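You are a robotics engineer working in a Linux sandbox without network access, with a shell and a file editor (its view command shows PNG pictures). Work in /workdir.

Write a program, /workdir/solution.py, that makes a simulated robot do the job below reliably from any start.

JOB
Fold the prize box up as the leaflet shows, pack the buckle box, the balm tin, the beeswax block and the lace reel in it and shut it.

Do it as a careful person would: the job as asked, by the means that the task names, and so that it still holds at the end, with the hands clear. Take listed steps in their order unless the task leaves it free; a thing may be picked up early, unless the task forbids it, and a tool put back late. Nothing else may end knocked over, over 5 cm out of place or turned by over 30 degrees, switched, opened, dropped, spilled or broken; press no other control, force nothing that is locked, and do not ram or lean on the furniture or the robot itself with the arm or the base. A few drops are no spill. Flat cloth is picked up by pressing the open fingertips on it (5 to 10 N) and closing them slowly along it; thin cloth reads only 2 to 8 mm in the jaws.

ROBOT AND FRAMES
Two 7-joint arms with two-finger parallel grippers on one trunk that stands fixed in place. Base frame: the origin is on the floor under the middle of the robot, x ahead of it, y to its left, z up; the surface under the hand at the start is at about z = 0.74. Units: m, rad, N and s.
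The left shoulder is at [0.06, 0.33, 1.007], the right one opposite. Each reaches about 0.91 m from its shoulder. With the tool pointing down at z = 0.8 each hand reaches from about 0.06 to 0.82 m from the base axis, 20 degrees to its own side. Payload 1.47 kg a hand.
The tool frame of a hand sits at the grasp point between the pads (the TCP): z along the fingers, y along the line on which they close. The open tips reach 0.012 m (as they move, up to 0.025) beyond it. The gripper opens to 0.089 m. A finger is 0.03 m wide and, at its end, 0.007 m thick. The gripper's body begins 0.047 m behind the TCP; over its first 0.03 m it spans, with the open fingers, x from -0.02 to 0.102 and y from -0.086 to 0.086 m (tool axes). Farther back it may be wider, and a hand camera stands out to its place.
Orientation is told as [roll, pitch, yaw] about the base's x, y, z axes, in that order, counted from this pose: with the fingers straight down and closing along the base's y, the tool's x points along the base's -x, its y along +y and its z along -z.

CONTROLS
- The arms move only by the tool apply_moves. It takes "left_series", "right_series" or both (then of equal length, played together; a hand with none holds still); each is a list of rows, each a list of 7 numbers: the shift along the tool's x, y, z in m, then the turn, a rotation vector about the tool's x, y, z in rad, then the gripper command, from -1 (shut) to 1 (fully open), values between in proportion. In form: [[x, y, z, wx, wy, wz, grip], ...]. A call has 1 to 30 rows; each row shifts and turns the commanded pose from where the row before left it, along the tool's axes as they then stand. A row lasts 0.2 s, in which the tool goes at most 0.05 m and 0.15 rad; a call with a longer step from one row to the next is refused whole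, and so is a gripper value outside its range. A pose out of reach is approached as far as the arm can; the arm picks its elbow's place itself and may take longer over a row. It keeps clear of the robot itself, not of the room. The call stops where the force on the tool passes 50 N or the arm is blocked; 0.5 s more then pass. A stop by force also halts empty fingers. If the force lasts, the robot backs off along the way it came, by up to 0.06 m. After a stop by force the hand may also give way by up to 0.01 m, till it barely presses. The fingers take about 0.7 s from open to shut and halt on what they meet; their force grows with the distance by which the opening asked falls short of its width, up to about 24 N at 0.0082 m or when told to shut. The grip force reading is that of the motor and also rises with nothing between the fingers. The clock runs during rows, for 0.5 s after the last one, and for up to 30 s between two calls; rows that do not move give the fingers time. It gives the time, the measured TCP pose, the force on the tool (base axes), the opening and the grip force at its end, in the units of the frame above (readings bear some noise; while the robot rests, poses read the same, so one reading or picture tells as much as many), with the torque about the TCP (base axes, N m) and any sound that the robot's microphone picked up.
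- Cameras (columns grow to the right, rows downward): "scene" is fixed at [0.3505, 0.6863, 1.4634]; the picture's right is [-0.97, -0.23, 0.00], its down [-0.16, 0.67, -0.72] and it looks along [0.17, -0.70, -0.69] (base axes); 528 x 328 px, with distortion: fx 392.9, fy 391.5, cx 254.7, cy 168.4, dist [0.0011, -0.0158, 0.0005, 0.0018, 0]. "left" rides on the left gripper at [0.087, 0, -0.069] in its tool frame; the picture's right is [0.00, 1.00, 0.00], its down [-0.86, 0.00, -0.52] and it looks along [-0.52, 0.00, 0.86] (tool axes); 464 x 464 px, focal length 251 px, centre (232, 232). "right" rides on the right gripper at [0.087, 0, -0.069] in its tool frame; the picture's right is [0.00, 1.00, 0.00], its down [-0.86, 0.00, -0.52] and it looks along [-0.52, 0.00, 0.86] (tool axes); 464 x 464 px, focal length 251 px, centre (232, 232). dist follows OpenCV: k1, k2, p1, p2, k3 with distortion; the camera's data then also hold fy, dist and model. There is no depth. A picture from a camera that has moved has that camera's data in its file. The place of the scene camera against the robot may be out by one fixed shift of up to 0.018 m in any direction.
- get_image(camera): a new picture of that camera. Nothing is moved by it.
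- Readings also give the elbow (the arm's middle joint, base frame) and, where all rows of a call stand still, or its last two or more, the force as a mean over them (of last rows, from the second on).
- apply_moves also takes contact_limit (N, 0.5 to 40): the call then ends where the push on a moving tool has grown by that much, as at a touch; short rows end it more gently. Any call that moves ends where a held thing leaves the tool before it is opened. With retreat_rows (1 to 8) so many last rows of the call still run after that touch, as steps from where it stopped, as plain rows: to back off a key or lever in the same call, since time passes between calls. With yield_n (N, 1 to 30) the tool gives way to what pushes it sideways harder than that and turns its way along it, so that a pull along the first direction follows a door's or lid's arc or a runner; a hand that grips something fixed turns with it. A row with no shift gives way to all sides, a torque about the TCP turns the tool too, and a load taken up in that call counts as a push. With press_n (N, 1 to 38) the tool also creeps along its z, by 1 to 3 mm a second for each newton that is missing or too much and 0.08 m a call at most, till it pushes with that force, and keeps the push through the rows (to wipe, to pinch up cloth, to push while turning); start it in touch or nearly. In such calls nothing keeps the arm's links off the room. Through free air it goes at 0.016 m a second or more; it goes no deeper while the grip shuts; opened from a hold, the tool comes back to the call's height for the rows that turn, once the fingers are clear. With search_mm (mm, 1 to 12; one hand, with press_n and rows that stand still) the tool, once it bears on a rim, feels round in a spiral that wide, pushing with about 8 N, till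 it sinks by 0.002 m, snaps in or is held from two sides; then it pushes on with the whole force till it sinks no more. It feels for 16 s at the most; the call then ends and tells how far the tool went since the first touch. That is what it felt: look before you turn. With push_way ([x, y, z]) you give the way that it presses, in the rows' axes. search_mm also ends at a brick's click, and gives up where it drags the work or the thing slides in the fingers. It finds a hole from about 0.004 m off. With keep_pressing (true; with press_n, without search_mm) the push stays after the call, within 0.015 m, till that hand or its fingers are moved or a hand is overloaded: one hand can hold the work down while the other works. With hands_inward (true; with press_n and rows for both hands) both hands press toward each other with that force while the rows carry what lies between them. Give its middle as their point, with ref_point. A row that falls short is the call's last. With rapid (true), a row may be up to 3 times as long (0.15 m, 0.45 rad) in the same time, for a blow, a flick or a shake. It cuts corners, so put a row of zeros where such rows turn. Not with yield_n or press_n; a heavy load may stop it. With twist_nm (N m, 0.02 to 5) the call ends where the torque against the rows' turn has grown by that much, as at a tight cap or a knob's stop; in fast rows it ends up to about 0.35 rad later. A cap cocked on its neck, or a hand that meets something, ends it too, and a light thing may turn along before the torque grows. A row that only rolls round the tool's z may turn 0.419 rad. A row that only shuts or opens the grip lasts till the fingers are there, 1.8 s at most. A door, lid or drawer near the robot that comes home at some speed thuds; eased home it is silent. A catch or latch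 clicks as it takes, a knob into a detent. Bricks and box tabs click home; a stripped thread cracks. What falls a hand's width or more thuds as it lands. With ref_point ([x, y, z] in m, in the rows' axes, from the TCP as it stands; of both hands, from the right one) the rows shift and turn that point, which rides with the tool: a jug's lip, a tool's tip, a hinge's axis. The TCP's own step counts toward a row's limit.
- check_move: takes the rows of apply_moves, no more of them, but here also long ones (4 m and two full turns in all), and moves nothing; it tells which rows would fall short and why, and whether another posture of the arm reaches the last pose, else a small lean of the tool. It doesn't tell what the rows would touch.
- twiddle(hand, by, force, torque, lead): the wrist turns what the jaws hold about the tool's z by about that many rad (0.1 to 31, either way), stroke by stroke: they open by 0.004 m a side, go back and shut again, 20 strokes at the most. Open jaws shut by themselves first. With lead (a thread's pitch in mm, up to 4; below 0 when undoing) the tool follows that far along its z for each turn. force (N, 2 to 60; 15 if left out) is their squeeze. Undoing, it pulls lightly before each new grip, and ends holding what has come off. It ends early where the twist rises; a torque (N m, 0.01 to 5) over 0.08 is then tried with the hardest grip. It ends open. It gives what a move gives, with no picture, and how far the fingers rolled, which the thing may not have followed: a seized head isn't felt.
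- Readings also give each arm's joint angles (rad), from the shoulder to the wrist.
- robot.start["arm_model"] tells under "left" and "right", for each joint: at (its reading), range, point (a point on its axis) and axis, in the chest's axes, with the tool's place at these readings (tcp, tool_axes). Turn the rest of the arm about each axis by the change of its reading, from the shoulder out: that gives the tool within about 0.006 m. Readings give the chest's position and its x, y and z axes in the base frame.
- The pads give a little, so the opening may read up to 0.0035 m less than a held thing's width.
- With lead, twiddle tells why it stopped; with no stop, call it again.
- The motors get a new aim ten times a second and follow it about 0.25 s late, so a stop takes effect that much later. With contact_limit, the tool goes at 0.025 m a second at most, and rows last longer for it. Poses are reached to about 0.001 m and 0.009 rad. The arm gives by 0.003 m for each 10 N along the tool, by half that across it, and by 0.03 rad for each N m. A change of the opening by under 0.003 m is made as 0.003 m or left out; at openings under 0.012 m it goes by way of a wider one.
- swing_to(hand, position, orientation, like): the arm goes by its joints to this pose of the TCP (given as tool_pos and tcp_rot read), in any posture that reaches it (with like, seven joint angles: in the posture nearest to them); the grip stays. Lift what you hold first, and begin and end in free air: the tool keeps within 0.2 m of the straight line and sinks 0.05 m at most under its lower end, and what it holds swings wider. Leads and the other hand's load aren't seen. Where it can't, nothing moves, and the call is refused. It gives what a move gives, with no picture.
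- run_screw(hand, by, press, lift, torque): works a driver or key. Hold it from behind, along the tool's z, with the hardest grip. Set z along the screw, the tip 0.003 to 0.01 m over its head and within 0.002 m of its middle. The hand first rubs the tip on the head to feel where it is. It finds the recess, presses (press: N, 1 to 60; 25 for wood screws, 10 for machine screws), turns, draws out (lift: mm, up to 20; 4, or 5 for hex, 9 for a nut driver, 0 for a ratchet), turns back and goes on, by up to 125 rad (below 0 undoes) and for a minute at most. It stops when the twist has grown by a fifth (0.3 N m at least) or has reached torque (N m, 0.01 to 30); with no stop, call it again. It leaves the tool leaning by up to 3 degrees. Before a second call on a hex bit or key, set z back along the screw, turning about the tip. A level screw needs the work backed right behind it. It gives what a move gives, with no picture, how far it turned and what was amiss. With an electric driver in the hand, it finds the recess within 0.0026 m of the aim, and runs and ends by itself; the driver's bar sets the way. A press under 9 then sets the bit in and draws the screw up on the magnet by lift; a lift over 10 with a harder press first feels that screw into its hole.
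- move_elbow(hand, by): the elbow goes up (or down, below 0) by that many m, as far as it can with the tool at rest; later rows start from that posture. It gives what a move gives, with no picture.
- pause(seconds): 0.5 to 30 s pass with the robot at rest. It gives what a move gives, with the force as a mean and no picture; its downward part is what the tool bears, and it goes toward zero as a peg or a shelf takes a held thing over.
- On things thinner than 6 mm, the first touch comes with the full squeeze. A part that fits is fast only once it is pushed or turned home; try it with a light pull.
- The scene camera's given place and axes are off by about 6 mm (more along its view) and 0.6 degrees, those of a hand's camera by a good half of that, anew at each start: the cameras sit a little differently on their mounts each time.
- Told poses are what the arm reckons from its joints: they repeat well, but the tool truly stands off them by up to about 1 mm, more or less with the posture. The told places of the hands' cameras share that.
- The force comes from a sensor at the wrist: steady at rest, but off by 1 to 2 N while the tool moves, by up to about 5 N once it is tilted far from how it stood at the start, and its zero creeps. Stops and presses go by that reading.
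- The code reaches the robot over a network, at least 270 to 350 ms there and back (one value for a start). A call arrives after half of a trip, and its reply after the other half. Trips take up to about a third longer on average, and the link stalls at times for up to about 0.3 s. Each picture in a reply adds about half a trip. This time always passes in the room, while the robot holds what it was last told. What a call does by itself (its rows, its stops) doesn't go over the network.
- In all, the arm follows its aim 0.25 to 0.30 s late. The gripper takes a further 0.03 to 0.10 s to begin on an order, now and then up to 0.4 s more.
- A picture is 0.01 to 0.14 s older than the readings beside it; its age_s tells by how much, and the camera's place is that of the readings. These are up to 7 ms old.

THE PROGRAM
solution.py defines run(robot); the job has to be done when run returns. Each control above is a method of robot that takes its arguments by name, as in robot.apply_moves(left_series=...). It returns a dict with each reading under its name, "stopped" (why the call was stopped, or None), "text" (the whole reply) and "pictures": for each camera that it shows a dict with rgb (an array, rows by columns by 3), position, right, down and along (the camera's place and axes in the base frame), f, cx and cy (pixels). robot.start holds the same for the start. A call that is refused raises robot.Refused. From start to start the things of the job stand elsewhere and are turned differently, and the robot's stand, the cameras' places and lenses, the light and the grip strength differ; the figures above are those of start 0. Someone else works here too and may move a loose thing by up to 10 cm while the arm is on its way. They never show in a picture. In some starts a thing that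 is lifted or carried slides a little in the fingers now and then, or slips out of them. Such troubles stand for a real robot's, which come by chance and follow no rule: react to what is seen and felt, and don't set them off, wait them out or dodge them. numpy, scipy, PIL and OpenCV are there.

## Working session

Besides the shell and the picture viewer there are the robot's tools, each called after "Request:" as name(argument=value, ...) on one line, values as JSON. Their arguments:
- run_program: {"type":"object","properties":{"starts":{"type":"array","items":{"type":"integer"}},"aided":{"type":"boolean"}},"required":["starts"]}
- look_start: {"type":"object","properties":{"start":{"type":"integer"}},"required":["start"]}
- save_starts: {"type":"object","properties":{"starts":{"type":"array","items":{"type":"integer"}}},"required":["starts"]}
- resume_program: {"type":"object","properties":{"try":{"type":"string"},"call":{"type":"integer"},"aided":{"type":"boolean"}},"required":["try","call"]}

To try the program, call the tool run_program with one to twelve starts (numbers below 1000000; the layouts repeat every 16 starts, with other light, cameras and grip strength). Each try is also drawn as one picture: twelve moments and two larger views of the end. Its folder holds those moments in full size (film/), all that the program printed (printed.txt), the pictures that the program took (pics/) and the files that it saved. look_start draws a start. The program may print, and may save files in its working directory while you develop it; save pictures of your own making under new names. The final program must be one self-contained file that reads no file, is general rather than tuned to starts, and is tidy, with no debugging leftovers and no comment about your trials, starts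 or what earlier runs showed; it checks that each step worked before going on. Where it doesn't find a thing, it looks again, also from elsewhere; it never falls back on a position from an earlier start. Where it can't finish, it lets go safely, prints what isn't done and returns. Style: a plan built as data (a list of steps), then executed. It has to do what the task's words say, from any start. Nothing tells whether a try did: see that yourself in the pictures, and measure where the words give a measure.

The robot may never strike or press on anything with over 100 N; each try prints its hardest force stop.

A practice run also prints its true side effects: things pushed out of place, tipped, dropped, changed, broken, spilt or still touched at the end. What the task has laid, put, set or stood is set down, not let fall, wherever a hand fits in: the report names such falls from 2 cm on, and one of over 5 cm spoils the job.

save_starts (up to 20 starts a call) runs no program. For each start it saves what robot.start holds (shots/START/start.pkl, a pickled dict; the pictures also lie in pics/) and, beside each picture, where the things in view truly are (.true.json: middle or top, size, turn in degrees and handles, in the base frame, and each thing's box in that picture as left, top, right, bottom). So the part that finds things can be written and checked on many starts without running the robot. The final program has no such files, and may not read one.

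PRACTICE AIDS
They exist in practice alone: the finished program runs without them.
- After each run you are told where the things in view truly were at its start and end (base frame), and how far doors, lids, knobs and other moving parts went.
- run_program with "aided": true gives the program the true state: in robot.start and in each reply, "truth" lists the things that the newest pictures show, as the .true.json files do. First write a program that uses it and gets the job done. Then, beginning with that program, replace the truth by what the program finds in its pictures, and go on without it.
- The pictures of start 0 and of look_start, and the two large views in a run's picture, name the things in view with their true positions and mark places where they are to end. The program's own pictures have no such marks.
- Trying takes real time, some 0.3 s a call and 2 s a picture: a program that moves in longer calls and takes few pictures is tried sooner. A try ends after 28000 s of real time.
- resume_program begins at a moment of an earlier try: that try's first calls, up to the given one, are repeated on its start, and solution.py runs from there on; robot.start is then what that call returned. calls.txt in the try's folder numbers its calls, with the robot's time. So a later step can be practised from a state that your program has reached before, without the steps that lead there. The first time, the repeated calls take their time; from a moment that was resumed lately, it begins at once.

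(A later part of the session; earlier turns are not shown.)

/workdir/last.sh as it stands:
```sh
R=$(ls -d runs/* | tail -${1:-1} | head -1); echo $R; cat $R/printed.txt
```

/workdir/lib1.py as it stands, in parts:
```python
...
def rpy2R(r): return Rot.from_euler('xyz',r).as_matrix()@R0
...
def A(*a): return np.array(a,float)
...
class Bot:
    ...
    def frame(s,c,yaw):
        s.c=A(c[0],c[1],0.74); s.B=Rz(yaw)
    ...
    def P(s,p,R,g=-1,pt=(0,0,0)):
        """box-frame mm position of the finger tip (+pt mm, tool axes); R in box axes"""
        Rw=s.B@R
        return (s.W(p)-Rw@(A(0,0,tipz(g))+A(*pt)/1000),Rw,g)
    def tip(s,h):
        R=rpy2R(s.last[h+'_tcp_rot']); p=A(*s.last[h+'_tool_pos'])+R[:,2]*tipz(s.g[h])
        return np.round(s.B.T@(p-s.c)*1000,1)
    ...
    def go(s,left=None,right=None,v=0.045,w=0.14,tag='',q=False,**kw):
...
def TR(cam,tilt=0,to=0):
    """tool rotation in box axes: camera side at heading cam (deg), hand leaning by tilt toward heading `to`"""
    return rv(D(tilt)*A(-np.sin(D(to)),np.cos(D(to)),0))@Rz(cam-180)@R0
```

Request:
resume_program(try="runs/008_start11", call=11, aided=true)

```text
start 11: the program ran to its end; ended at 125 s after 31 calls; force stops 0; side effects: prize box is still touched; prize box right side is still touched; picture: runs/010_start11/film.png
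truly, at the start (base frame, m): prize box middle [0.411, -0.125, 0.741], turned -90.0 degrees; buckle box middle [0.55, 0.165, 0.762], turned -147.0 degrees; prize box inside top [0.412, -0.125, 0.743], turned -90.0 degrees; balm tin middle [0.491, 0.258, 0.762], turned -147.0 degrees; beeswax block middle [0.406, 0.204, 0.761], turned -147.0 degrees; lace reel middle [0.466, 0.111, 0.762], turned -147.0 degrees; prize box back wall middle [0.512, -0.124, 0.741], turned to -0.0 degrees (shut 90.0, open 0.0); prize box left back ear middle [0.511, -0.008, 0.741], turned to 0.0 degrees (shut 90.0, open 0.0); prize box left side middle [0.41, -0.009, 0.741], turned to 0.0 degrees (shut 90.0, open 0.0); prize box lid middle [0.608, -0.124, 0.741], turned to 0.0 degrees (shut 90.0, open 0.0); prize box right back ear middle [0.512, -0.24, 0.741], turned to 0.0 degrees (shut 90.0, open 0.0); prize box right side middle [0.411, -0.241, 0.741], turned to 0.0 degrees (shut 90.0, open 0.0); prize box left lid wing middle [0.611, -0.018, 0.741], turned to 0.0 degrees (shut 90.0, open 0.0); prize box front wall middle [0.309, -0.125, 0.741], turned to -0.0 degrees (shut 90.0, open 0.0); prize box right lid wing middle [0.611, -0.23, 0.741], turned to 0.0 degrees (shut 90.0, open 0.0); small prize board middle [0.481, 0.18, 0.746], turned -147.0 degrees
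truly, at the end (base frame, m): prize box middle [0.413, -0.127, 0.741], turned -90.0 degrees; buckle box middle [0.55, 0.165, 0.762], turned -147.0 degrees; prize box inside top [0.415, -0.127, 0.743], turned -90.0 degrees; beeswax block middle [0.406, 0.204, 0.761], turned -147.0 degrees; prize box right side middle [0.413, -0.229, 0.764], turned to 63.8 degrees (shut 90.0, open 0.0); prize box left side middle [0.413, -0.01, 0.742], turned to 0.0 degrees (shut 90.0, open 0.0); prize box right back ear middle [0.514, -0.229, 0.763], turned to -0.1 degrees (shut 90.0, open 0.0); prize box right front ear middle [0.311, -0.229, 0.763], turned to -0.1 degrees (shut 90.0, open 0.0); prize box front wall middle [0.312, -0.127, 0.741], turned to -0.0 degrees (shut 90.0, open 0.0); prize box back wall middle [0.515, -0.126, 0.741], turned to 0.0 degrees (shut 90.0, open 0.0); prize box left back ear middle [0.514, -0.01, 0.742], turned to 0.0 degrees (shut 90.0, open 0.0); prize box left front ear middle [0.311, -0.011, 0.742], turned to -0.0 degrees (shut 90.0, open 0.0); prize box wall top middle [0.284, -0.127, 0.742], turned to -0.0 degrees (shut 90.0, open 0.0); prize box inner wall middle [0.257, -0.127, 0.742], turned to -0.0 degrees (shut 90.0, open 0.0); prize box lid middle [0.611, -0.126, 0.742], turned to -0.0 degrees (shut 90.0, open 0.0); prize box left lid wing middle [0.613, -0.021, 0.742], turned to 0.0 degrees (shut 90.0, open 0.0)
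truly, parts that move: prize box back wall turns from 90 (shut) to 0 (open) degrees: -0 at the start, -0 to -0 on the way, 0 at the end; prize box left back ear turns from 90 (shut) to 0 (open) degrees: 0 at the start, 0 to 0 on the way, 0 at the end; prize box left side turns from 90 (shut) to 0 (open) degrees: 0 at the start, 0 to 0 on the way, 0 at the end; prize box lid turns from 90 (shut) to 0 (open) degrees: 0 at the start, 0 to 0 on the way, -0 at the end; prize box right back ear turns from 90 (shut) to 0 (open) degrees: 0 at the start, -0.1 to 0 on the way, -0.1 at the end; prize box right side turns from 90 (shut) to 0 (open) degrees: 0 at the start, 0 to 134.1 on the way, 63.8 at the end; prize box left lid wing turns from 90 (shut) to 0 (open) degrees: 0 at the start, 0 to 0 on the way, 0 at the end; prize box front wall turns from 90 (shut) to 0 (open) degrees: -0 at the start, -0 to -0 on the way, -0 at the end
.9/0.3 F[ 2.8 -0.  -1. ] w0 (lF[-6. -4. 28.]) box[ 1. -0.  1.] -90/0  RS=97 
  wait 1 box[ 1. -0.  1.] -90/0  RS=97 [ 2.9 -0.  -1.2]
  wait 5 box[ 1. -0.  1.] -90/0  RS=97 [ 2.9  0.3 -1.1]
  wait 14 box[ 2. -0.  1.] -90/0  RS=97 [ 2.5  0.4 -0.9]
rel t=69.7 R tip[133.2   0.9  11.1] e1.0/0.2 F[-0.1  0.   0.2] w0 (lF[-5. -3. 28.]) box[ 2. -0.  1.] -90/0  RS=56 
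  wait 2 box[ 2. -0.  1.] -90/0  RS=56 [-0.  -0.3  0.2]
  wait 4 box[ 2. -0.  1.] -90/0  RS=56 [-0.1 -0.3  0.4]
cyc t=83.8 R tip[99.2  0.1 37.6] e0.5/0.3 F[ 2.4 -1.1 -0.1] w0 (lF[-4. -3. 27.]) box[2. 1. 1.] -90/0  RS=98 
  wait 1 box[2. 1. 1.] -90/0  RS=97 [ 1.9 -1.   0.7]
rel t=88.1 R tip[133.3   0.7  11.5] e0.7/0.2 F[-0.1  0.2 -0.1] w0 (lF[-4. -3. 27.]) box[2. 1. 1.] -90/0  RS=57 
  wait 2 box[2. 1. 1.] -90/0  RS=57 [-0.3 -0.2  0.3]
  wait 4 box[2. 1. 1.] -90/0  RS=57 [-0.3 -0.3  0.1]
135 t=98.4 R tip[72.4  0.9 28.4] e1.3/0.3 F[ 3.9 -0.2  1. ] w0 (lF[-3. -2. 27.]) box[2. 1. 1.] -90/0  RS=134 
  wait 1 box[2. 1. 1.] -90/0  RS=134 [3.9 0.3 0.8]
back t=101.6 R tip[85.8  1.  36.6] e1.1/0.4 F[0.3 0.5 2.4] w0 (lF[-4. -2. 27.]) box[2. 1. 1.] -90/0  RS=112 
back t=102.9 R tip[98.1  1.  39.4] e1.8/0.3 F[ 0.2 -0.7  5. ] w0 (lF[-4. -2. 27.]) box[2. 1. 1.] -90/0  RS=98 
back t=104.2 R tip[111.3   0.9  39. ] e3.9/0.5 F[ 1.8 -3.  11.6] w0 (lF[-3. -2. 26.]) box[2. 1. 1.] -90/0  RS=82 
back t=105.5 R tip[125.2   0.8  34.6] e6.9/0.5 F[ 9.3 -6.8 19.9] w0 (lF[-3. -2. 26.]) box[2. 1. 1.] -90/0  RS=65 
  wait 2 box[2. 1. 1.] -90/0  RS=65 [ 9.1 -6.1 19.5]
  wait 4 box[2. 1. 1.] -90/0  RS=64 [ 8.8 -5.4 18.8]
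  wait 10 box[2. 1. 1.] -90/0  RS=64 [ 8.7 -4.  17.9]
clock: 124.2
left_tool_pos: [0.4134, -0.0766, 0.7641]
left_tcp_rot: [-0.709, -0.016, 0.0]
left_ft_force: [-2.1, 4.0, 26.7]
left_mean force: [-2.11, 3.8, 26.6]
left_still pressing with: 28
left_moment: [0.03, 0.08, 0.02]
left_width: 0.0
left_grasp_force: 20.5
left_joint angles: [2.883, -0.84, -2.248, 2.33, -0.396, -0.094, -2.405]
left_elbow: [0.303, 0.3519, 1.178]
right_tool_pos: [0.4137, -0.2574, 0.798]
right_tcp_rot: [0.267, -0.005, 0.002]
right_ft_force: [-4.0, -8.7, 17.9]
right_mean force: [-4.64, -8.71, 18.34]
right_moment: [0.19, 0.04, 0.08]
right_width: 0.0
right_grasp_force: 20.5
right_joint angles: [1.571, -0.829, -1.623, 2.599, -0.915, 0.737, -2.443]
right_elbow: [0.1121, -0.5481, 1.203]
chest position: [-0.0006, -0.0, 1.007]
chest axes: [[1.0, 0.0, 0.0008], [0.0, 1.0, -0.0001], [-0.0008, 0.0001, 1.0]]
vert every row is in reach
vertx every row is in reach
```

```bash
cd /workdir; sh last.sh | cut -c1-250 | head -22
```

```text
runs/010_start11
 t=21.8 R tip[101.4  -1.3  38.3] e4.4/0.7 F[ 0.1 -0.1  0.5] w89 (lF[-7. -5. 29.]) box[ 1. -1.  1.] -90/0  RS=20 
 t=23.2 R tip[105.8   0.   61.8] e0.5/0.3 F[ 0.   0.1 -0.1] w89 (lF[-7. -5. 29.]) box[ 1. -0.  1.] -90/0  RS=20 
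 t=27.6 R tip[145.6   2.5   3.1] e5.3/0.4 F[ 7.9 -0.3  2.5] w0 (lF[-7. -5. 29.]) box[ 1. -0.  1.] -90/0  RS=27 
90 t=30.3 R tip[99.7  0.1 36.4] e1.7/0.3 F[ 3.2 -0.4 -1.4] w0 (lF[-7. -5. 29.]) box[ 1. -0.  1.] -90/0  RS=96 
  wait 1 box[ 1. -0.  1.] -90/0  RS=96 [ 2.9 -0.5 -1.1]
rel t=34.6 R tip[133.5   1.1  11.1] e1.2/0.2 F[-0.2 -0.2  0. ] w0 (lF[-7. -5. 29.]) box[ 1. -0.  1.] -90/0  RS=51 
  wait 2 box[ 1. -0.  1.] -90/0  RS=51 [-0.2 -0.3  0. ]
  wait 4 box[ 1. -0.  1.] -90/0  RS=51 [ 0.1 -0.   0. ]
90 t=44.7 R tip[99.4  0.5 37.4] e0.9/0.3 F[ 2.8 -0.  -1. ] w0 (lF[-6. -4. 28.]) box[ 1. -0.  1.] -90/0  RS=97 
  wait 1 box[ 1. -0.  1.] -90/0  RS=97 [ 2.9 -0.  -1.2]
  wait 5 box[ 1. -0.  1.] -90/0  RS=97 [ 2.9  0.3 -1.1]
  wait 14 box[ 2. -0.  1.] -90/0  RS=97 [ 2.5  0.4 -0.9]
rel t=69.7 R tip[133.2   0.9  11.1] e1.0/0.2 F[-0.1  0.   0.2] w0 (lF[-5. -3. 28.]) box[ 2. -0.  1.] -90/0  RS=56 
  wait 2 box[ 2. -0.  1.] -90/0  RS=56 [-0.  -0.3  0.2]
  wait 4 box[ 2. -0.  1.] -90/0  RS=56 [-0.1 -0.3  0.4]
cyc t=83.8 R tip[99.2  0.1 37.6] e0.5/0.3 F[ 2.4 -1.1 -0.1] w0 (lF[-4. -3. 27.]) box[2. 1. 1.] -90/0  RS=98 
  wait 1 box[2. 1. 1.] -90/0  RS=97 [ 1.9 -1.   0.7]
rel t=88.1 R tip[133.3   0.7  11.5] e0.7/0.2 F[-0.1  0.2 -0.1] w0 (lF[-4. -3. 27.]) box[2. 1. 1.] -90/0  RS=57 
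  wait 2 box[2. 1. 1.] -90/0  RS=57 [-0.3 -0.2  0.3]
  wait 4 box[2. 1. 1.] -90/0  RS=57 [-0.3 -0.3  0.1]
135 t=98.4 R tip[72.4  0.9 28.4] e1.3/0.3 F[ 3.9 -0.2  1. ] w0 (lF[-3. -2. 27.]) box[2. 1. 1.] -90/0  RS=134 
```

```bash
cd /workdir; cat > e4.py <<'E'
def run(robot):
    b=Bot(robot); b.frame((0.355,-0.42),0); P=b.P
    def prof(name,R,g,pt,depths,start):
        b.go(right=[P((-start-8,0,60),R,g,pt)],q=True); x=-start
        out=[]
        for d in depths:
            b.go(right=[P((x-9,0,-d),R,g,pt)],q=True,v=0.02)
            b.go(right=[P((x+25,0,-d),R,g,pt)],v=0.0015,contact_limit=2.5,q=True)
            Rm=rpy2R(b.last['right_tcp_rot']); t=b.tip('right')+Rm@A(*pt); x=t[0]
            print(name,d,np.round(t,1),b.last['right_ft_force'],b.last['stopped'] is not None)
            b.go(right=[P((x-12,0,-d),R,g,pt)],q=True,v=0.02) if d>=25 else None
        b.go(right=[P((x-12,0,-d),R,g,pt),P((x-12,0,60),R,g,pt)],q=True,v=0.03)
    prof('back',TR(90),-1,(0,0,0),[2,4,6,8,10,13,16,19,22,26,32,38,44],22)
    prof('side',TR(180),-1,(0,0,0),[2,5,10,20,30,40,50],28)
E
cat lib1.py e4.py > solution.py
```

```text
(no output)
```

Request:
run_program(starts=[8], aided=true)

```text
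start 8: the program ran to its end; ended at 97 s after 51 calls; force stops 0; side effects: none; picture: runs/011_start8/film.png
truly, at the start (base frame, m): prize box middle [0.566, -0.111, 0.741], turned -171.0 degrees; buckle box middle [0.703, 0.243, 0.762], turned -172.0 degrees; prize box inside top [0.566, -0.112, 0.743], turned -171.0 degrees; balm tin middle [0.688, 0.352, 0.762], turned -172.0 degrees; beeswax block middle [0.589, 0.338, 0.761], turned -172.0 degrees; lace reel middle [0.604, 0.229, 0.762], turned -172.0 degrees; prize box right side middle [0.451, -0.128, 0.741], turned to 0.0 degrees (shut 90.0, open 0.0); prize box right front ear middle [0.436, -0.027, 0.741], turned to -0.0 degrees (shut 90.0, open 0.0); prize box right back ear middle [0.467, -0.228, 0.741], turned to 0.0 degrees (shut 90.0, open 0.0); prize box front wall middle [0.551, -0.011, 0.741], turned to -0.0 degrees (shut 90.0, open 0.0); prize box wall top middle [0.547, 0.017, 0.741], turned to -0.0 degrees (shut 90.0, open 0.0); prize box inner wall middle [0.542, 0.044, 0.741], turned to -0.0 degrees (shut 90.0, open 0.0); prize box back wall middle [0.582, -0.211, 0.741], turned to -0.0 degrees (shut 90.0, open 0.0); small prize board middle [0.647, 0.286, 0.746], turned -172.0 degrees; prize box right lid wing middle [0.492, -0.325, 0.741], turned to 0.0 degrees (shut 90.0, open 0.0); prize box left side middle [0.681, -0.093, 0.741], turned to 0.0 degrees (shut 90.0, open 0.0)
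truly, at the end (base frame, m): prize box middle [0.566, -0.111, 0.741], turned -171.0 degrees; buckle box middle [0.703, 0.243, 0.762], turned -172.0 degrees; prize box inside top [0.566, -0.112, 0.743], turned -171.0 degrees; balm tin middle [0.688, 0.352, 0.762], turned -172.0 degrees; beeswax block middle [0.589, 0.338, 0.761], turned -172.0 degrees; lace reel middle [0.604, 0.229, 0.762], turned -172.0 degrees; prize box right lid wing middle [0.492, -0.325, 0.741], turned to 0.0 degrees (shut 90.0, open 0.0); prize box right back ear middle [0.467, -0.228, 0.741], turned to 0.0 degrees (shut 90.0, open 0.0); prize box lid flap middle [0.61, -0.396, 0.741], turned to 0.0 degrees (shut 90.0, open 0.0); prize box lid middle [0.596, -0.306, 0.741], turned to 0.0 degrees (shut 90.0, open 0.0); small prize board middle [0.647, 0.286, 0.746], turned -172.0 degrees; prize box right side middle [0.451, -0.128, 0.741], turned to 0.0 degrees (shut 90.0, open 0.0); prize box back wall middle [0.582, -0.211, 0.741], turned to -0.0 degrees (shut 90.0, open 0.0); prize box left lid wing middle [0.701, -0.293, 0.741], turned to 0.0 degrees (shut 90.0, open 0.0); prize box right front ear middle [0.436, -0.027, 0.741], turned to -0.0 degrees (shut 90.0, open 0.0); prize box inner wall middle [0.542, 0.044, 0.741], turned to -0.0 degrees (shut 90.0, open 0.0)
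truly, parts that move: prize box right side turns from 90 (shut) to 0 (open) degrees: 0 at the start, 0 to 0 on the way, 0 at the end; prize box right front ear turns from 90 (shut) to 0 (open) degrees: -0 at the start, -0 to -0 on the way, -0 at the end; prize box right back ear turns from 90 (shut) to 0 (open) degrees: 0 at the start, 0 to 0 on the way, 0 at the end; prize box front wall turns from 90 (shut) to 0 (open) degrees: -0 at the start, -0 to -0 on the way, -0 at the end; prize box wall top turns from 90 (shut) to 0 (open) degrees: -0 at the start, -0 to -0 on the way, -0 at the end; prize box inner wall turns from 90 (shut) to 0 (open) degrees: -0 at the start, -0 to -0 on the way, -0 at the end; prize box back wall turns from 90 (shut) to 0 (open) degrees: -0 at the start, -0 to -0 on the way, -0 at the end; prize box right lid wing turns from 90 (shut) to 0 (open) degrees: 0 at the start, 0 to 0 on the way, 0 at the end
back 2 [ 3.2 -0.1 -2.6] [0.0, 0.2, -0.3] False
back 4 [ 8.7  0.2 -4.4] [-0.5, -0.6, -0.1] True
back 6 [ 8.4 -0.4 -5.9] [-1.0, -0.4, 0.2] True
back 8 [ 1.9 -0.1 -8.5] [-0.3, -0.5, -0.2] True
back 10 [ 2.1  0.1 -9.1] [-0.2, -0.3, -0.3] True
back 13 [  1.9   0.3 -13.6] [-0.8, -0.1, 0.3] True
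back 16 [  1.7   0.  -15.6] [-0.2, 0.0, -0.2] True
back 19 [  1.9   0.1 -19.4] [-0.8, -0.1, 0.3] True
back 22 [  1.8  -0.4 -21.9] [-0.2, -0.4, -0.1] True
back 26 [  2.    0.6 -26.1] [-0.2, -0.3, -0.3] True
back 32 [  1.9  -0.1 -31.9] [-0.2, 0.1, -0.5] True
back 38 [  2.   -0.2 -38.1] [0.0, -0.3, 0.0] True
back 44 [ -0.5   0.2 -43.3] [0.1, -0.1, -0.2] True
side 2 [-3.2 -0.6 -2.4] [0.0, -0.2, -0.2] False
side 5 [ 0.  -0.7 -5.6] [-0.7, -0.4, 0.3] True
side 10 [  0.1   0.1 -10. ] [-0.4, 0.0, 0.3] True
side 20 [  0.1   0.6 -19.7] [-0.3, -0.1, 0.3] True
side 30 [  0.   -0.8 -30.4] [-0.4, -0.1, 0.7] True
side 40 [ -0.4   0.8 -40. ] [-0.1, 0.1, 0.3] True
side 50 [ -1.1  -0.5 -49.4] [-0.5, -0.3, 0.3] True
```

```bash
cd /workdir; mkdir -p src; cat > src/motion.py <<'E'
import numpy as np
import cv2
from scipy.spatial.transform import Rotation

# Lengths are in mm and angles in degrees, except where the robot is spoken to.
HANDS = ("left", "right")
TABLE = 740.0
TIP = 24.5                      # shut finger tips beyond the TCP
SIDE = 15.0                     # half the width of a finger
DOWN = np.diag([-1.0, 1.0, -1.0])
UP = np.array([0.0, 0.0, 1.0])


def vec(*a):
    return np.array(a, float)


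def sin(a):
    return np.sin(np.radians(a))


def cos(a):
    return np.cos(np.radians(a))


def way(heading):
    return vec(cos(heading), sin(heading), 0)


def turn(rotvec):
    return Rotation.from_rotvec(np.radians(rotvec)).as_matrix()


def wrap(a, middle=0.0):
    return (a - middle + 180.0) % 360.0 - 180.0 + middle


class Pose:
    """A hand: where its shut tips are, the heading of its camera side, its lean and its grip."""

    def __init__(self, tip, heading, lean=(0, 0, 0), grip=-1.0):
        self.tip, self.heading, self.lean, self.grip = vec(*tip), heading, vec(*lean), grip

    @property
    def axes(self):
        return turn(np.cross(UP, self.lean)) @ turn(UP * (self.heading - 180)) @ DOWN

    @property
    def tcp(self):
        return self.tip - TIP * self.axes[:, 2]

    def but(self, **changes):
        return Pose(**{**vars(self), **changes})

    def moved(self, by):
        return self.but(tip=self.tip + by)

    def at_height(self, z):
        return self.but(tip=vec(self.tip[0], self.tip[1], TABLE + z))

    def toward(self, other, s):
        return Pose(self.tip + s * (other.tip - self.tip), self.heading + s * (other.heading - self.heading),
                    self.lean + s * (other.lean - self.lean), other.grip)


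class Frame:
    """The box's own frame: x to its right side, y to its lid, z up from the table."""

    def __init__(self, x, y, yaw):
        self.origin, self.yaw, self.axes = vec(x, y, TABLE), yaw, turn(UP * yaw)

    def point(self, p):
        return self.origin + np.asarray(p, float) @ self.axes.T

    def local(self, p):
        return (np.asarray(p, float) - self.origin) @ self.axes

    def pose(self, p, heading, lean=(0, 0, 0), grip=-1.0, by=(0, 0, 0)):
        """The pose that puts the hand's point `by` (tool axes, from the tips) at p."""
        pose = Pose(self.point(p), heading + self.yaw, self.axes @ vec(*lean), grip)
        return pose.moved(-pose.axes @ vec(*by))


class Trouble(Exception):
    pass


class Arms:
    """Plays waypoints as rows and keeps track of the commanded poses."""

    def __init__(self, robot):
        self.robot, self.reply, self.pose = robot, robot.start, {}
        for hand in HANDS:
            width = self.reply[hand + "_width"]
            self.pose[hand] = self.measured(hand).but(grip=-1.0 if width < 0.004 else min(1.0, width / 0.04435 - 1))

    def measured(self, hand):
        axes = Rotation.from_euler("xyz", self.reply[hand + "_tcp_rot"]).as_matrix() @ DOWN
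        back = -axes[:, 2]
        tilt = np.degrees(np.arccos(np.clip(back[2], -1, 1)))
        lean = vec(back[0], back[1], 0) * tilt / max(np.hypot(back[0], back[1]), 1e-9)
        side = turn(-np.cross(UP, lean)) @ axes[:, 0]
        roll = np.degrees(self.reply[hand + "_joint angles"][6])
        near = self.pose[hand].heading if hand in self.pose else (330 + roll if hand == "left" else 40 - roll)
        return Pose(1000 * vec(*self.reply[hand + "_tool_pos"]) + TIP * axes[:, 2],
                    wrap(np.degrees(np.arctan2(side[1], side[0])), near), lean,
                    self.pose[hand].grip if hand in self.pose else -1.0)

    def force(self, hand):
        return vec(*self.reply[hand + "_ft_force"])

    def width(self, hand):
        return 1000 * self.reply[hand + "_width"]

    def sample(self, paths):
        """Poses row by row for {hand: [(pose, mm per row), ...]}; a hand that is done waits."""
        series = {}
        for hand, path in paths.items():
            now, poses = self.pose[hand], []
            for goal, step in path:
                swing = abs(goal.heading - now.heading) + np.linalg.norm(goal.lean - now.lean)
                shift = max(np.linalg.norm(goal.tcp - now.tcp), np.linalg.norm(goal.tip - now.tip))
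                n = max(1, int(np.ceil(max(shift / step, swing / 8.4) - 1e-6)))
                poses += [now.toward(goal, (i + 1) / n) for i in range(n)]
                now = goal
            series[hand] = poses
        n = max(map(len, series.values()))
        return {hand: poses + poses[-1:] * (n - len(poses)) for hand, poses in series.items()}

    def rows(self, hand, poses):
        rows = []
        for a, b in zip([self.pose[hand]] + poses, poses):
            shift = a.axes.T @ (b.tcp - a.tcp) / 1000
            rows.append([float(v) for v in (*shift, *Rotation.from_matrix(a.axes.T @ b.axes).as_rotvec(), b.grip)])
        return rows

    def move(self, paths, **options):
        series = self.sample(paths)
        for i in range(0, len(next(iter(series.values()))), 30):
            part = {hand: poses[i:i + 30] for hand, poses in series.items()}
            self.reply = self.robot.apply_moves(**{h + "_series": self.rows(h, p) for h, p in part.items()}, **options)
            self.pose.update({hand: poses[-1] for hand, poses in part.items()})
            self.note(part)
            if self.reply["stopped"]:
                self.pose.update({hand: self.measured(hand) for hand in part})
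                return False
        return True

    def note(self, part):
        pass


def at(step, *poses):
    return [(pose, step) for pose in poses]

E
cat > src/dev.py <<'E'
import pickle
np.set_printoptions(suppress=True,linewidth=200)
SH={'prize box right side':'RS','prize box left side':'LS','prize box right front ear':'RFE','prize box left front ear':'LFE','prize box right back ear':'RBE','prize box left back ear':'LBE','prize box front wall':'FW','prize box wall top':'WT','prize box inner wall':'IW','prize box back wall':'BW','prize box lid':'LID','prize box lid flap':'FL','prize box right lid wing':'RW','prize box left lid wing':'LW'}
DBG={'frame':None,'tag':'','log':[]}
def truth(reply): return {t['name']:t for t in reply.get('truth',[])}
def state(reply):
    T=truth(reply); F=DBG['frame']; o=''
    if 'prize box' in T and F is not None:
        t=T['prize box']; c=F.local(1000*vec(*t['centre'])); o+=f"box({c[0]:.0f},{c[1]:.0f},{c[2]:.0f}) {wrap(t['yaw']-F.yaw):.0f}/{t.get('tilt')}"
    for k,v in SH.items():
        if k in T and abs(T[k]['now'])>=1: o+=f" {v}={T[k]['now']:.0f}"
    return o
def _note(self,part):
    F=DBG['frame'] or Frame(0,0,0); o=f"{DBG['tag']} t={self.reply['clock']}"
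    for h in HANDS:
        f=self.force(h)@F.axes; m=self.measured(h); c=self.pose[h]
        if h in part:
            t=F.local(m.tip); er=np.degrees(Rotation.from_matrix(m.axes.T@c.axes).magnitude())
            o+=f" {h[0].upper()}({t[0]:.1f},{t[1]:.1f},{t[2]:.1f}) e{np.linalg.norm(m.tip-c.tip):.1f}/{er:.1f}"
            if c.grip>-1: o+=f" w{self.width(h):.0f}"
        if np.linalg.norm(f)>0.9: o+=f" {h[0]}F({f[0]:.1f},{f[1]:.1f},{f[2]:.1f})"
    notes=' | '.join(l for l in self.reply['text'].split('\n') if not l.startswith(('left_','right_','clock','chest','left joints','right joints')))
    notes=notes.replace("the force on the tool changed by as much as was asked; the commanded pose now lies on the row's line, as far along as the tool got",'touch')
    print(o,state(self.reply),notes[:260])
    DBG['log'].append({k:v for k,v in self.reply.items() if k!='pictures'})
Arms.note=_note
def tag(t): DBG['tag']=t
def true_frame(reply):
    t=truth(reply)['prize box']; F=Frame(1000*t['centre'][0],1000*t['centre'][1],wrap(t['yaw'],-130)); DBG['frame']=F; return F
def pic(arms,*cams):
    for c in cams:
        arms.reply=arms.robot.get_image(camera=c); print('  pic',c,state(arms.reply))
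def savelog(): pickle.dump(DBG['log'],open('log.pkl','wb'))
E
cat > e5.py <<'E'
OUT={'right':0,'left':540}; SG={'right':1,'left':-1}; OTHER={'right':'left','left':'right'}
def hold_path(F,hand,x,y,lean=0,sink=7):
    P=lambda z:F.pose((x,y,z),OUT[hand],(SG[hand]*lean,0,0))
    return at(45,P(80))+at(25,P(10))+at(4,P(3-sink))
def fold_path(F,heading,hinge,out,L,pre,r2,top,lean=20):
    u=way(out); s=-1 if cos(heading-out)>0 else 1
    def E(a,r,ln):
        p=vec(*hinge,1.5)+r*(cos(a)*u+sin(a)*UP)+1.5*(sin(a)*u-cos(a)*UP)
        return F.pose(p,heading,u*ln,by=(s*SIDE,0,0))
    def at_angle(a):
        r=np.interp(a,[0,25,75,100],[L-pre,L-pre,L-1,r2]); return E(a,r,np.interp(a,[0,60,90,135],[-2,-2,3,lean]))
    return E,at_angle
def side(arms,F,hand):
    sg=SG[hand]; o=OTHER[hand]
    E,G=fold_path(F,OUT[hand],(sg*91.5,0),90-90*sg,49,5,35,135)
    tag('approach')
    arms.move({o:at(45,arms.pose[o].at_height(80))+hold_path(F,o,-sg*25,0,10),hand:at(45,arms.pose[hand].at_height(80),E(0,55,-2).at_height(80))+at(25,E(0,55,-2).moved(UP*8))+at(3,E(0,55,-2).moved(-UP*1.0))})
    tag('edge'); arms.move({hand:at(3,G(0).moved(-UP*1.0))})
    for aa in ((5,10,15,20),(30,40,50),(60,70,80),(90,100),(110,120,130,135)):
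        tag(f'fold{aa[-1]}'); arms.move({hand:at(5,*[G(a) for a in aa])})
    tag('away'); p=G(135)
    arms.move({hand:at(12,p.moved(F.axes@vec(sg*25,0,15)),p.moved(F.axes@vec(sg*60,0,20)))})
def ear(arms,F,hand,end,top=130):
    sg=SG[hand]; o=vec(sg*91.5,end*73.2,0)
    def G(a,off=0):
        d=vec(-sg*sin(a),end*cos(a),0); n=vec(sg*cos(a),end*sin(a),0)
        corner=vec(SIDE*np.clip(n[0]*3,-1,1),13*np.clip(n[1]*3,-1,1),0); sup=SIDE*abs(n[0])+13*abs(n[1])
        p=o+38*d+corner; p=p+n*(sup+1.5+off-(p-o)@n)
        return F.pose(p+UP*12,OUT[hand])
    tag('ear0'); arms.move({hand:at(45,arms.pose[hand].at_height(70),G(0,16).at_height(70))+at(25,G(0,16))})
    for aa in ((0,15,30,45),(60,75,90),(105,120,top)):
        tag(f'ear{aa[-1]}'); arms.move({hand:at(12,*[G(a) for a in aa])})
    tag('back'); arms.move({hand:at(20,*[G(a) for a in (110,90,70,55)])+at(30,G(55).at_height(70))})
def run(robot):
    arms=Arms(robot); F=true_frame(robot.start)
    tag('turn'); arms.move({h:at(45,F.pose((SG[h]*170,0,230),OUT[h])) for h in HANDS})
    print(arms.reply['text'])
    pic(arms,'left','right')
    side(arms,F,'right')
    side(arms,F,'left')
    tag('hold'); arms.move({'right':at(20,arms.pose['right'].at_height(15))+hold_path(F,'right',50,0,15,4)[1:]})
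    ear(arms,F,'left',-1); ear(arms,F,'left',1)
    arms.move({'right':at(45,arms.pose['right'].at_height(70),F.pose((150,0,70),0))})
    tag('hold'); arms.move({'left':hold_path(F,'left',-50,0,15,4)})
    ear(arms,F,'right',1); ear(arms,F,'right',-1)
    arms.move({'left':at(45,arms.pose['left'].at_height(90))})
    tag('up'); arms.move({h:at(45,F.pose((SG[h]*100,0,130),OUT[h])) for h in HANDS})
    pic(arms,'left','right','scene'); savelog()
E
cat src/motion.py src/dev.py e5.py > solution.py
```

```text
(no output)
```

Request:
run_program(starts=[11], aided=true)

```text
start 11: the program ran to its end; ended at 99 s after 48 calls; force stops 0; side effects: none; picture: runs/012_start11/film.png
truly, at the start (base frame, m): prize box middle [0.411, -0.125, 0.741], turned -90.0 degrees; buckle box middle [0.55, 0.165, 0.762], turned -147.0 degrees; prize box inside top [0.412, -0.125, 0.743], turned -90.0 degrees; balm tin middle [0.491, 0.258, 0.762], turned -147.0 degrees; beeswax block middle [0.406, 0.204, 0.761], turned -147.0 degrees; lace reel middle [0.466, 0.111, 0.762], turned -147.0 degrees; prize box back wall middle [0.512, -0.124, 0.741], turned to -0.0 degrees (shut 90.0, open 0.0); prize box left back ear middle [0.511, -0.008, 0.741], turned to 0.0 degrees (shut 90.0, open 0.0); prize box left side middle [0.41, -0.009, 0.741], turned to 0.0 degrees (shut 90.0, open 0.0); prize box lid middle [0.608, -0.124, 0.741], turned to 0.0 degrees (shut 90.0, open 0.0); prize box right back ear middle [0.512, -0.24, 0.741], turned to 0.0 degrees (shut 90.0, open 0.0); prize box right side middle [0.411, -0.241, 0.741], turned to 0.0 degrees (shut 90.0, open 0.0); prize box left lid wing middle [0.611, -0.018, 0.741], turned to 0.0 degrees (shut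 90.0, open 0.0); prize box front wall middle [0.309, -0.125, 0.741], turned to -0.0 degrees (shut 90.0, open 0.0); prize box right lid wing middle [0.611, -0.23, 0.741], turned to 0.0 degrees (shut 90.0, open 0.0); small prize board middle [0.481, 0.18, 0.746], turned -147.0 degrees
truly, at the end (base frame, m): prize box middle [0.413, -0.126, 0.742], turned -90.0 degrees; buckle box middle [0.55, 0.165, 0.762], turned -147.0 degrees; prize box inside top [0.415, -0.126, 0.743], turned -90.0 degrees; beeswax block middle [0.406, 0.204, 0.761], turned -147.0 degrees; lace reel middle [0.466, 0.111, 0.762], turned -147.0 degrees; prize box right side middle [0.413, -0.242, 0.742], turned to 0.0 degrees (shut 90.0, open 0.0); prize box left side middle [0.413, -0.01, 0.742], turned to 0.0 degrees (shut 90.0, open 0.0); prize box right front ear middle [0.311, -0.242, 0.742], turned to 0.0 degrees (shut 90.0, open 0.0); prize box left front ear middle [0.311, -0.01, 0.742], turned to 0.0 degrees (shut 90.0, open 0.0); prize box right back ear middle [0.514, -0.242, 0.742], turned to 0.0 degrees (shut 90.0, open 0.0); prize box left back ear middle [0.514, -0.01, 0.742], turned to 0.0 degrees (shut 90.0, open 0.0); prize box front wall middle [0.312, -0.126, 0.742], turned to 0.0 degrees (shut 90.0, open 0.0); prize box back wall middle [0.514, -0.126, 0.742], turned to -0.0 degrees (shut 90.0, open 0.0); prize box wall top middle [0.284, -0.126, 0.742], turned to -0.0 degrees (shut 90.0, open 0.0); prize box inner wall middle [0.257, -0.126, 0.742], turned to -0.0 degrees (shut 90.0, open 0.0); prize box right lid wing middle [0.614, -0.231, 0.742], turned to 0.0 degrees (shut 90.0, open 0.0)
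truly, parts that move: prize box back wall turns from 90 (shut) to 0 (open) degrees: -0 at the start, -0 to -0 on the way, -0 at the end; prize box left back ear turns from 90 (shut) to 0 (open) degrees: 0 at the start, 0 to 0 on the way, 0 at the end; prize box left side turns from 90 (shut) to 0 (open) degrees: 0 at the start, 0 to 0 on the way, 0 at the end; prize box lid turns from 90 (shut) to 0 (open) degrees: 0 at the start, 0 to 0 on the way, -0 at the end; prize box right back ear turns from 90 (shut) to 0 (open) degrees: 0 at the start, 0 to 0 on the way, 0 at the end; prize box right side turns from 90 (shut) to 0 (open) degrees: 0 at the start, 0 to 13.9 on the way, 0 at the end; prize box left lid wing turns from 90 (shut) to 0 (open) degrees: 0 at the start, 0 to 0 on the way, 0 at the end; prize box front wall turns from 90 (shut) to 0 (open) degrees: -0 at the start, -0 to -0 on the way, 0 at the end
1) 0/0 
edge t=32.0 L(-155.5,1.1,0.3) e5.2/0.3 lF(-9.8,-1.7,8.7) rF(2.0,-8.1,25.6) box(0,1,1) 0/0 
fold20 t=33.8 L(-149.0,0.4,13.9) e1.9/0.2 rF(1.7,-8.4,25.0) box(0,1,1) 0/0 
fold50 t=35.9 L(-137.0,-0.3,35.7) e0.7/0.3 rF(1.7,-8.2,25.3) box(0,1,1) 0/0 
fold80 t=38.0 L(-115.8,0.5,44.5) e1.2/0.3 rF(1.8,-8.1,25.9) box(0,1,1) 0/0 
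fold100 t=39.7 L(-102.6,0.8,34.3) e1.2/0.4 rF(1.9,-7.9,25.5) box(0,1,1) 0/0 
fold135 t=42.0 L(-82.5,0.3,21.5) e1.0/0.4 rF(1.6,-7.7,24.7) box(0,1,1) 0/0 
away t=44.3 L(-141.6,0.2,41.9) e0.4/0.5 rF(1.4,-7.4,25.1) box(0,1,1) 0/0 
hold t=46.4 R(50.4,0.9,6.7) e7.8/0.5 rF(0.3,-7.7,21.6) box(0,1,1) 0/0 
ear0 t=48.9 L(-124.0,-110.9,10.9) e1.1/0.3 rF(0.1,-7.5,21.5) box(0,1,1) 0/0 
ear45 t=51.0 L(-80.1,-113.8,11.2) e1.0/0.3 rF(0.2,-6.9,21.2) box(0,2,1) 0/0 
ear90 t=52.7 L(-53.3,-87.8,11.2) e0.8/0.3 rF(0.4,-7.0,21.0) box(0,2,1) 0/0 
ear130 t=54.5 L(-46.1,-62.2,11.6) e0.9/0.3 rF(-0.2,-6.0,21.0) box(0,2,1) 0/0 
back t=57.0 L(-76.2,-109.5,69.7) e0.4/0.3 rF(0.2,-5.3,20.4) box(0,2,1) 0/0 
ear0 t=59.9 L(-124.0,111.4,11.5) e0.5/0.2 rF(0.1,-5.3,21.1) box(0,2,1) 0/0 
ear45 t=62.0 L(-80.9,113.6,11.4) e0.8/0.3 rF(-0.4,-5.4,19.9) box(0,2,1) 0/0 
ear90 t=63.7 L(-53.5,87.5,11.5) e0.5/0.3 rF(-0.3,-5.0,20.0) box(0,2,1) 0/0 
ear130 t=65.5 L(-46.2,63.1,12.0) e0.3/0.3 rF(-0.0,-5.3,20.0) box(0,2,1) 0/0 
back t=67.9 L(-76.5,109.6,69.1) e1.0/0.3 rF(-0.1,-5.0,20.7) box(0,2,1) 0/0 
back t=69.8 R(151.2,0.2,69.5) e1.3/0.3 box(0,2,2) 0/0 
hold t=72.5 L(-49.0,1.4,6.1) e7.3/0.3 lF(-4.2,-4.0,14.8) box(1,2,1) 0/0 
ear0 t=74.8 lF(-4.0,-3.8,15.1) R(124.3,112.1,11.7) e1.0/0.2 box(1,2,1) 0/0 
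ear45 t=76.9 lF(-3.9,-3.7,14.8) R(81.1,114.7,12.4) e0.8/0.2 box(1,2,1) 0/0 
ear90 t=78.6 lF(-3.9,-3.7,14.5) R(54.0,88.2,11.5) e0.9/0.2 box(1,2,1) 0/0 
ear130 t=80.3 lF(-4.0,-3.5,14.6) R(46.7,62.8,11.6) e0.5/0.2 box(1,2,1) 0/0 
back t=82.6 lF(-3.7,-3.2,14.1) R(77.2,109.4,69.7) e1.0/0.2 box(1,2,1) 0/0 
ear0 t=85.5 lF(-3.2,-3.2,14.8) R(124.6,-110.7,11.7) e0.8/0.1 box(1,2,1) 0/0 
ear45 t=87.7 lF(-3.2,-3.2,14.9) R(81.3,-113.7,10.7) e1.5/0.1 box(1,3,1) 0/0 
ear90 t=89.4 lF(-3.2,-2.8,14.1) R(53.5,-86.7,11.5) e1.2/0.2 box(1,3,1) 0/0 
ear130 t=91.1 lF(-3.3,-3.0,14.4) R(47.5,-61.8,11.8) e1.6/0.2 box(1,3,1) 0/0 
back t=93.6 lF(-3.2,-2.8,14.3) R(77.4,-109.4,69.2) e1.4/0.3 box(1,3,1) 0/0 
back t=95.1 L(-49.8,-0.2,89.9) e0.3/0.2 box(1,2,2) 0/0 
up t=97.4 L(-99.7,-0.1,129.7) e0.4/0.2 R(100.3,0.1,129.7) e0.4/0.2 box(1,2,2) 0/0 
  pic left box(1,2,2) 0/0
  pic right box(1,2,2) 0/0
  pic scene box(1,2,2) 0/0
```

```bash
cd /workdir; sh last.sh | cut -c1-330
```

```text
runs/012_start11
turn t=6.7 L(-186.8,-0.6,234.5) e1.3/0.2 R(153.6,6.5,229.3) e1.4/0.2 box(0,0,1) 0/0 
turn t=8.3 L(-169.0,0.1,229.5) e1.1/0.4 R(170.7,-0.0,228.4) e1.7/0.3 box(0,0,1) 0/0 
clock: 8.3
left_tool_pos: [0.411, 0.0441, 0.994]
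left_tcp_rot: [0.005, -0.004, -1.571]
left_ft_force: [-0.3, 0.3, -0.1]
left_moment: [-0.03, -0.03, 0.0]
left_width: 0.0
left_grasp_force: 20.8
left_joint angles: [0.826, -0.079, -0.138, 2.051, -0.012, 1.161, 2.264]
left_elbow: [0.0849, 0.3139, 1.3029]
right_tool_pos: [0.4109, -0.2957, 0.9929]
right_tcp_rot: [-0.004, -0.002, 1.569]
right_ft_force: [-0.4, 0.2, -0.1]
right_moment: [-0.03, -0.06, 0.0]
right_width: 0.0
right_grasp_force: 19.9
right_joint angles: [-0.194, -0.431, 0.253, 2.372, 0.113, 1.19, 1.567]
right_elbow: [-0.012, -0.3021, 1.294]
left joints allow a turn about the tool's z of: [5.236, -0.698]
right joints allow a turn about the tool's z of: [2.443, -5.76]
chest position: [0.0, -0.0, 1.0071]
chest axes: [[1.0, -0.0001, 0.0001], [0.0001, 1.0, 0.0], [-0.0001, 0.0, 1.0]]
  pic left box(0,0,1) 0/0
  pic right box(0,0,1) 0/0
approach t=13.3 L(-23.5,1.0,4.8) e8.9/0.4 lF(-5.1,-5.6,17.7) R(161.4,0.3,0.7) e1.2/0.1 rF(0.7,-2.5,7.4) box(0,0,1) 0/0 
edge t=15.1 lF(-5.7,-6.1,18.3) R(155.7,1.2,1.0) e5.5/0.4 rF(10.1,-1.5,8.2) box(0,0,1) 0/0 
fold20 t=16.7 lF(-6.0,-6.4,18.8) R(153.8,0.3,13.7) e5.8/0.7 rF(9.4,2.1,-1.5) box(0,0,1) 0/0 RS=14 
fold50 t=18.8 lF(-5.2,-5.3,17.8) R(137.8,0.2,35.7) e0.8/0.1 box(0,0,1) 0/0 
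fold80 t=21.0 lF(-5.2,-5.1,17.9) R(116.6,0.3,44.9) e1.1/0.3 box(0,0,1) 0/0 
fold100 t=22.6 lF(-4.3,-4.6,16.7) R(102.1,0.6,34.0) e0.8/0.2 box(0,0,1) 0/0 
fold135 t=24.9 lF(-4.8,-4.9,18.3) R(82.4,1.1,21.7) e1.3/0.1 box(0,0,1) 0/0 
away t=27.0 lF(-4.6,-4.5,17.7) R(142.7,-0.3,41.1) e1.4/0.2 box(0,1,1) 0/0 
approach t=30.3 L(-161.0,0.6,0.1) e1.0/0.3 lF(-1.6,-0.8,4.6) R(25.3,0.8,4.9) e9.0/0.6 rF(1.9,-8.5,25.7) box(0,1,1) 0/0 
edge t=32.0 L(-155.5,1.1,0.3) e5.2/0.3 lF(-9.8,-1.7,8.7) rF(2.0,-8.1,25.6) box(0,1,1) 0/0 
fold20 t=33.8 L(-149.0,0.4,13.9) e1.9/0.2 rF(1.7,-8.4,25.0) box(0,1,1) 0/0 
fold50 t=35.9 L(-137.0,-0.3,35.7) e0.7/0.3 rF(1.7,-8.2,25.3) box(0,1,1) 0/0 
fold80 t=38.0 L(-115.8,0.5,44.5) e1.2/0.3 rF(1.8,-8.1,25.9) box(0,1,1) 0/0 
fold100 t=39.7 L(-102.6,0.8,34.3) e1.2/0.4 rF(1.9,-7.9,25.5) box(0,1,1) 0/0 
fold135 t=42.0 L(-82.5,0.3,21.5) e1.0/0.4 rF(1.6,-7.7,24.7) box(0,1,1) 0/0 
away t=44.3 L(-141.6,0.2,41.9) e0.4/0.5 rF(1.4,-7.4,25.1) box(0,1,1) 0/0 
hold t=46.4 R(50.4,0.9,6.7) e7.8/0.5 rF(0.3,-7.7,21.6) box(0,1,1) 0/0 
ear0 t=48.9 L(-124.0,-110.9,10.9) e1.1/0.3 rF(0.1,-7.5,21.5) box(0,1,1) 0/0 
ear45 t=51.0 L(-80.1,-113.8,11.2) e1.0/0.3 rF(0.2,-6.9,21.2) box(0,2,1) 0/0 
ear90 t=52.7 L(-53.3,-87.8,11.2) e0.8/0.3 rF(0.4,-7.0,21.0) box(0,2,1) 0/0 
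ear130 t=54.5 L(-46.1,-62.2,11.6) e0.9/0.3 rF(-0.2,-6.0,21.0) box(0,2,1) 0/0 
back t=57.0 L(-76.2,-109.5,69.7) e0.4/0.3 rF(0.2,-5.3,20.4) box(0,2,1) 0/0 
ear0 t=59.9 L(-124.0,111.4,11.5) e0.5/0.2 rF(0.1,-5.3,21.1) box(0,2,1) 0/0 
ear45 t=62.0 L(-80.9,113.6,11.4) e0.8/0.3 rF(-0.4,-5.4,19.9) box(0,2,1) 0/0 
ear90 t=63.7 L(-53.5,87.5,11.5) e0.5/0.3 rF(-0.3,-5.0,20.0) box(0,2,1) 0/0 
ear130 t=65.5 L(-46.2,63.1,12.0) e0.3/0.3 rF(-0.0,-5.3,20.0) box(0,2,1) 0/0 
back t=67.9 L(-76.5,109.6,69.1) e1.0/0.3 rF(-0.1,-5.0,20.7) box(0,2,1) 0/0 
back t=69.8 R(151.2,0.2,69.5) e1.3/0.3 box(0,2,2) 0/0 
hold t=72.5 L(-49.0,1.4,6.1) e7.3/0.3 lF(-4.2,-4.0,14.8) box(1,2,1) 0/0 
ear0 t=74.8 lF(-4.0,-3.8,15.1) R(124.3,112.1,11.7) e1.0/0.2 box(1,2,1) 0/0 
ear45 t=76.9 lF(-3.9,-3.7,14.8) R(81.1,114.7,12.4) e0.8/0.2 box(1,2,1) 0/0 
ear90 t=78.6 lF(-3.9,-3.7,14.5) R(54.0,88.2,11.5) e0.9/0.2 box(1,2,1) 0/0 
ear130 t=80.3 lF(-4.0,-3.5,14.6) R(46.7,62.8,11.6) e0.5/0.2 box(1,2,1) 0/0 
back t=82.6 lF(-3.7,-3.2,14.1) R(77.2,109.4,69.7) e1.0/0.2 box(1,2,1) 0/0 
ear0 t=85.5 lF(-3.2,-3.2,14.8) R(124.6,-110.7,11.7) e0.8/0.1 box(1,2,1) 0/0 
ear45 t=87.7 lF(-3.2,-3.2,14.9) R(81.3,-113.7,10.7) e1.5/0.1 box(1,3,1) 0/0 
ear90 t=89.4 lF(-3.2,-2.8,14.1) R(53.5,-86.7,11.5) e1.2/0.2 box(1,3,1) 0/0 
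ear130 t=91.1 lF(-3.3,-3.0,14.4) R(47.5,-61.8,11.8) e1.6/0.2 box(1,3,1) 0/0 
back t=93.6 lF(-3.2,-2.8,14.3) R(77.4,-109.4,69.2) e1.4/0.3 box(1,3,1) 0/0 
back t=95.1 L(-49.8,-0.2,89.9) e0.3/0.2 box(1,2,2) 0/0 
up t=97.4 L(-99.7,-0.1,129.7) e0.4/0.2 R(100.3,0.1,129.7) e0.4/0.2 box(1,2,2) 0/0 
  pic left box(1,2,2) 0/0
  pic right box(1,2,2) 0/0
  pic scene box(1,2,2) 0/0
```

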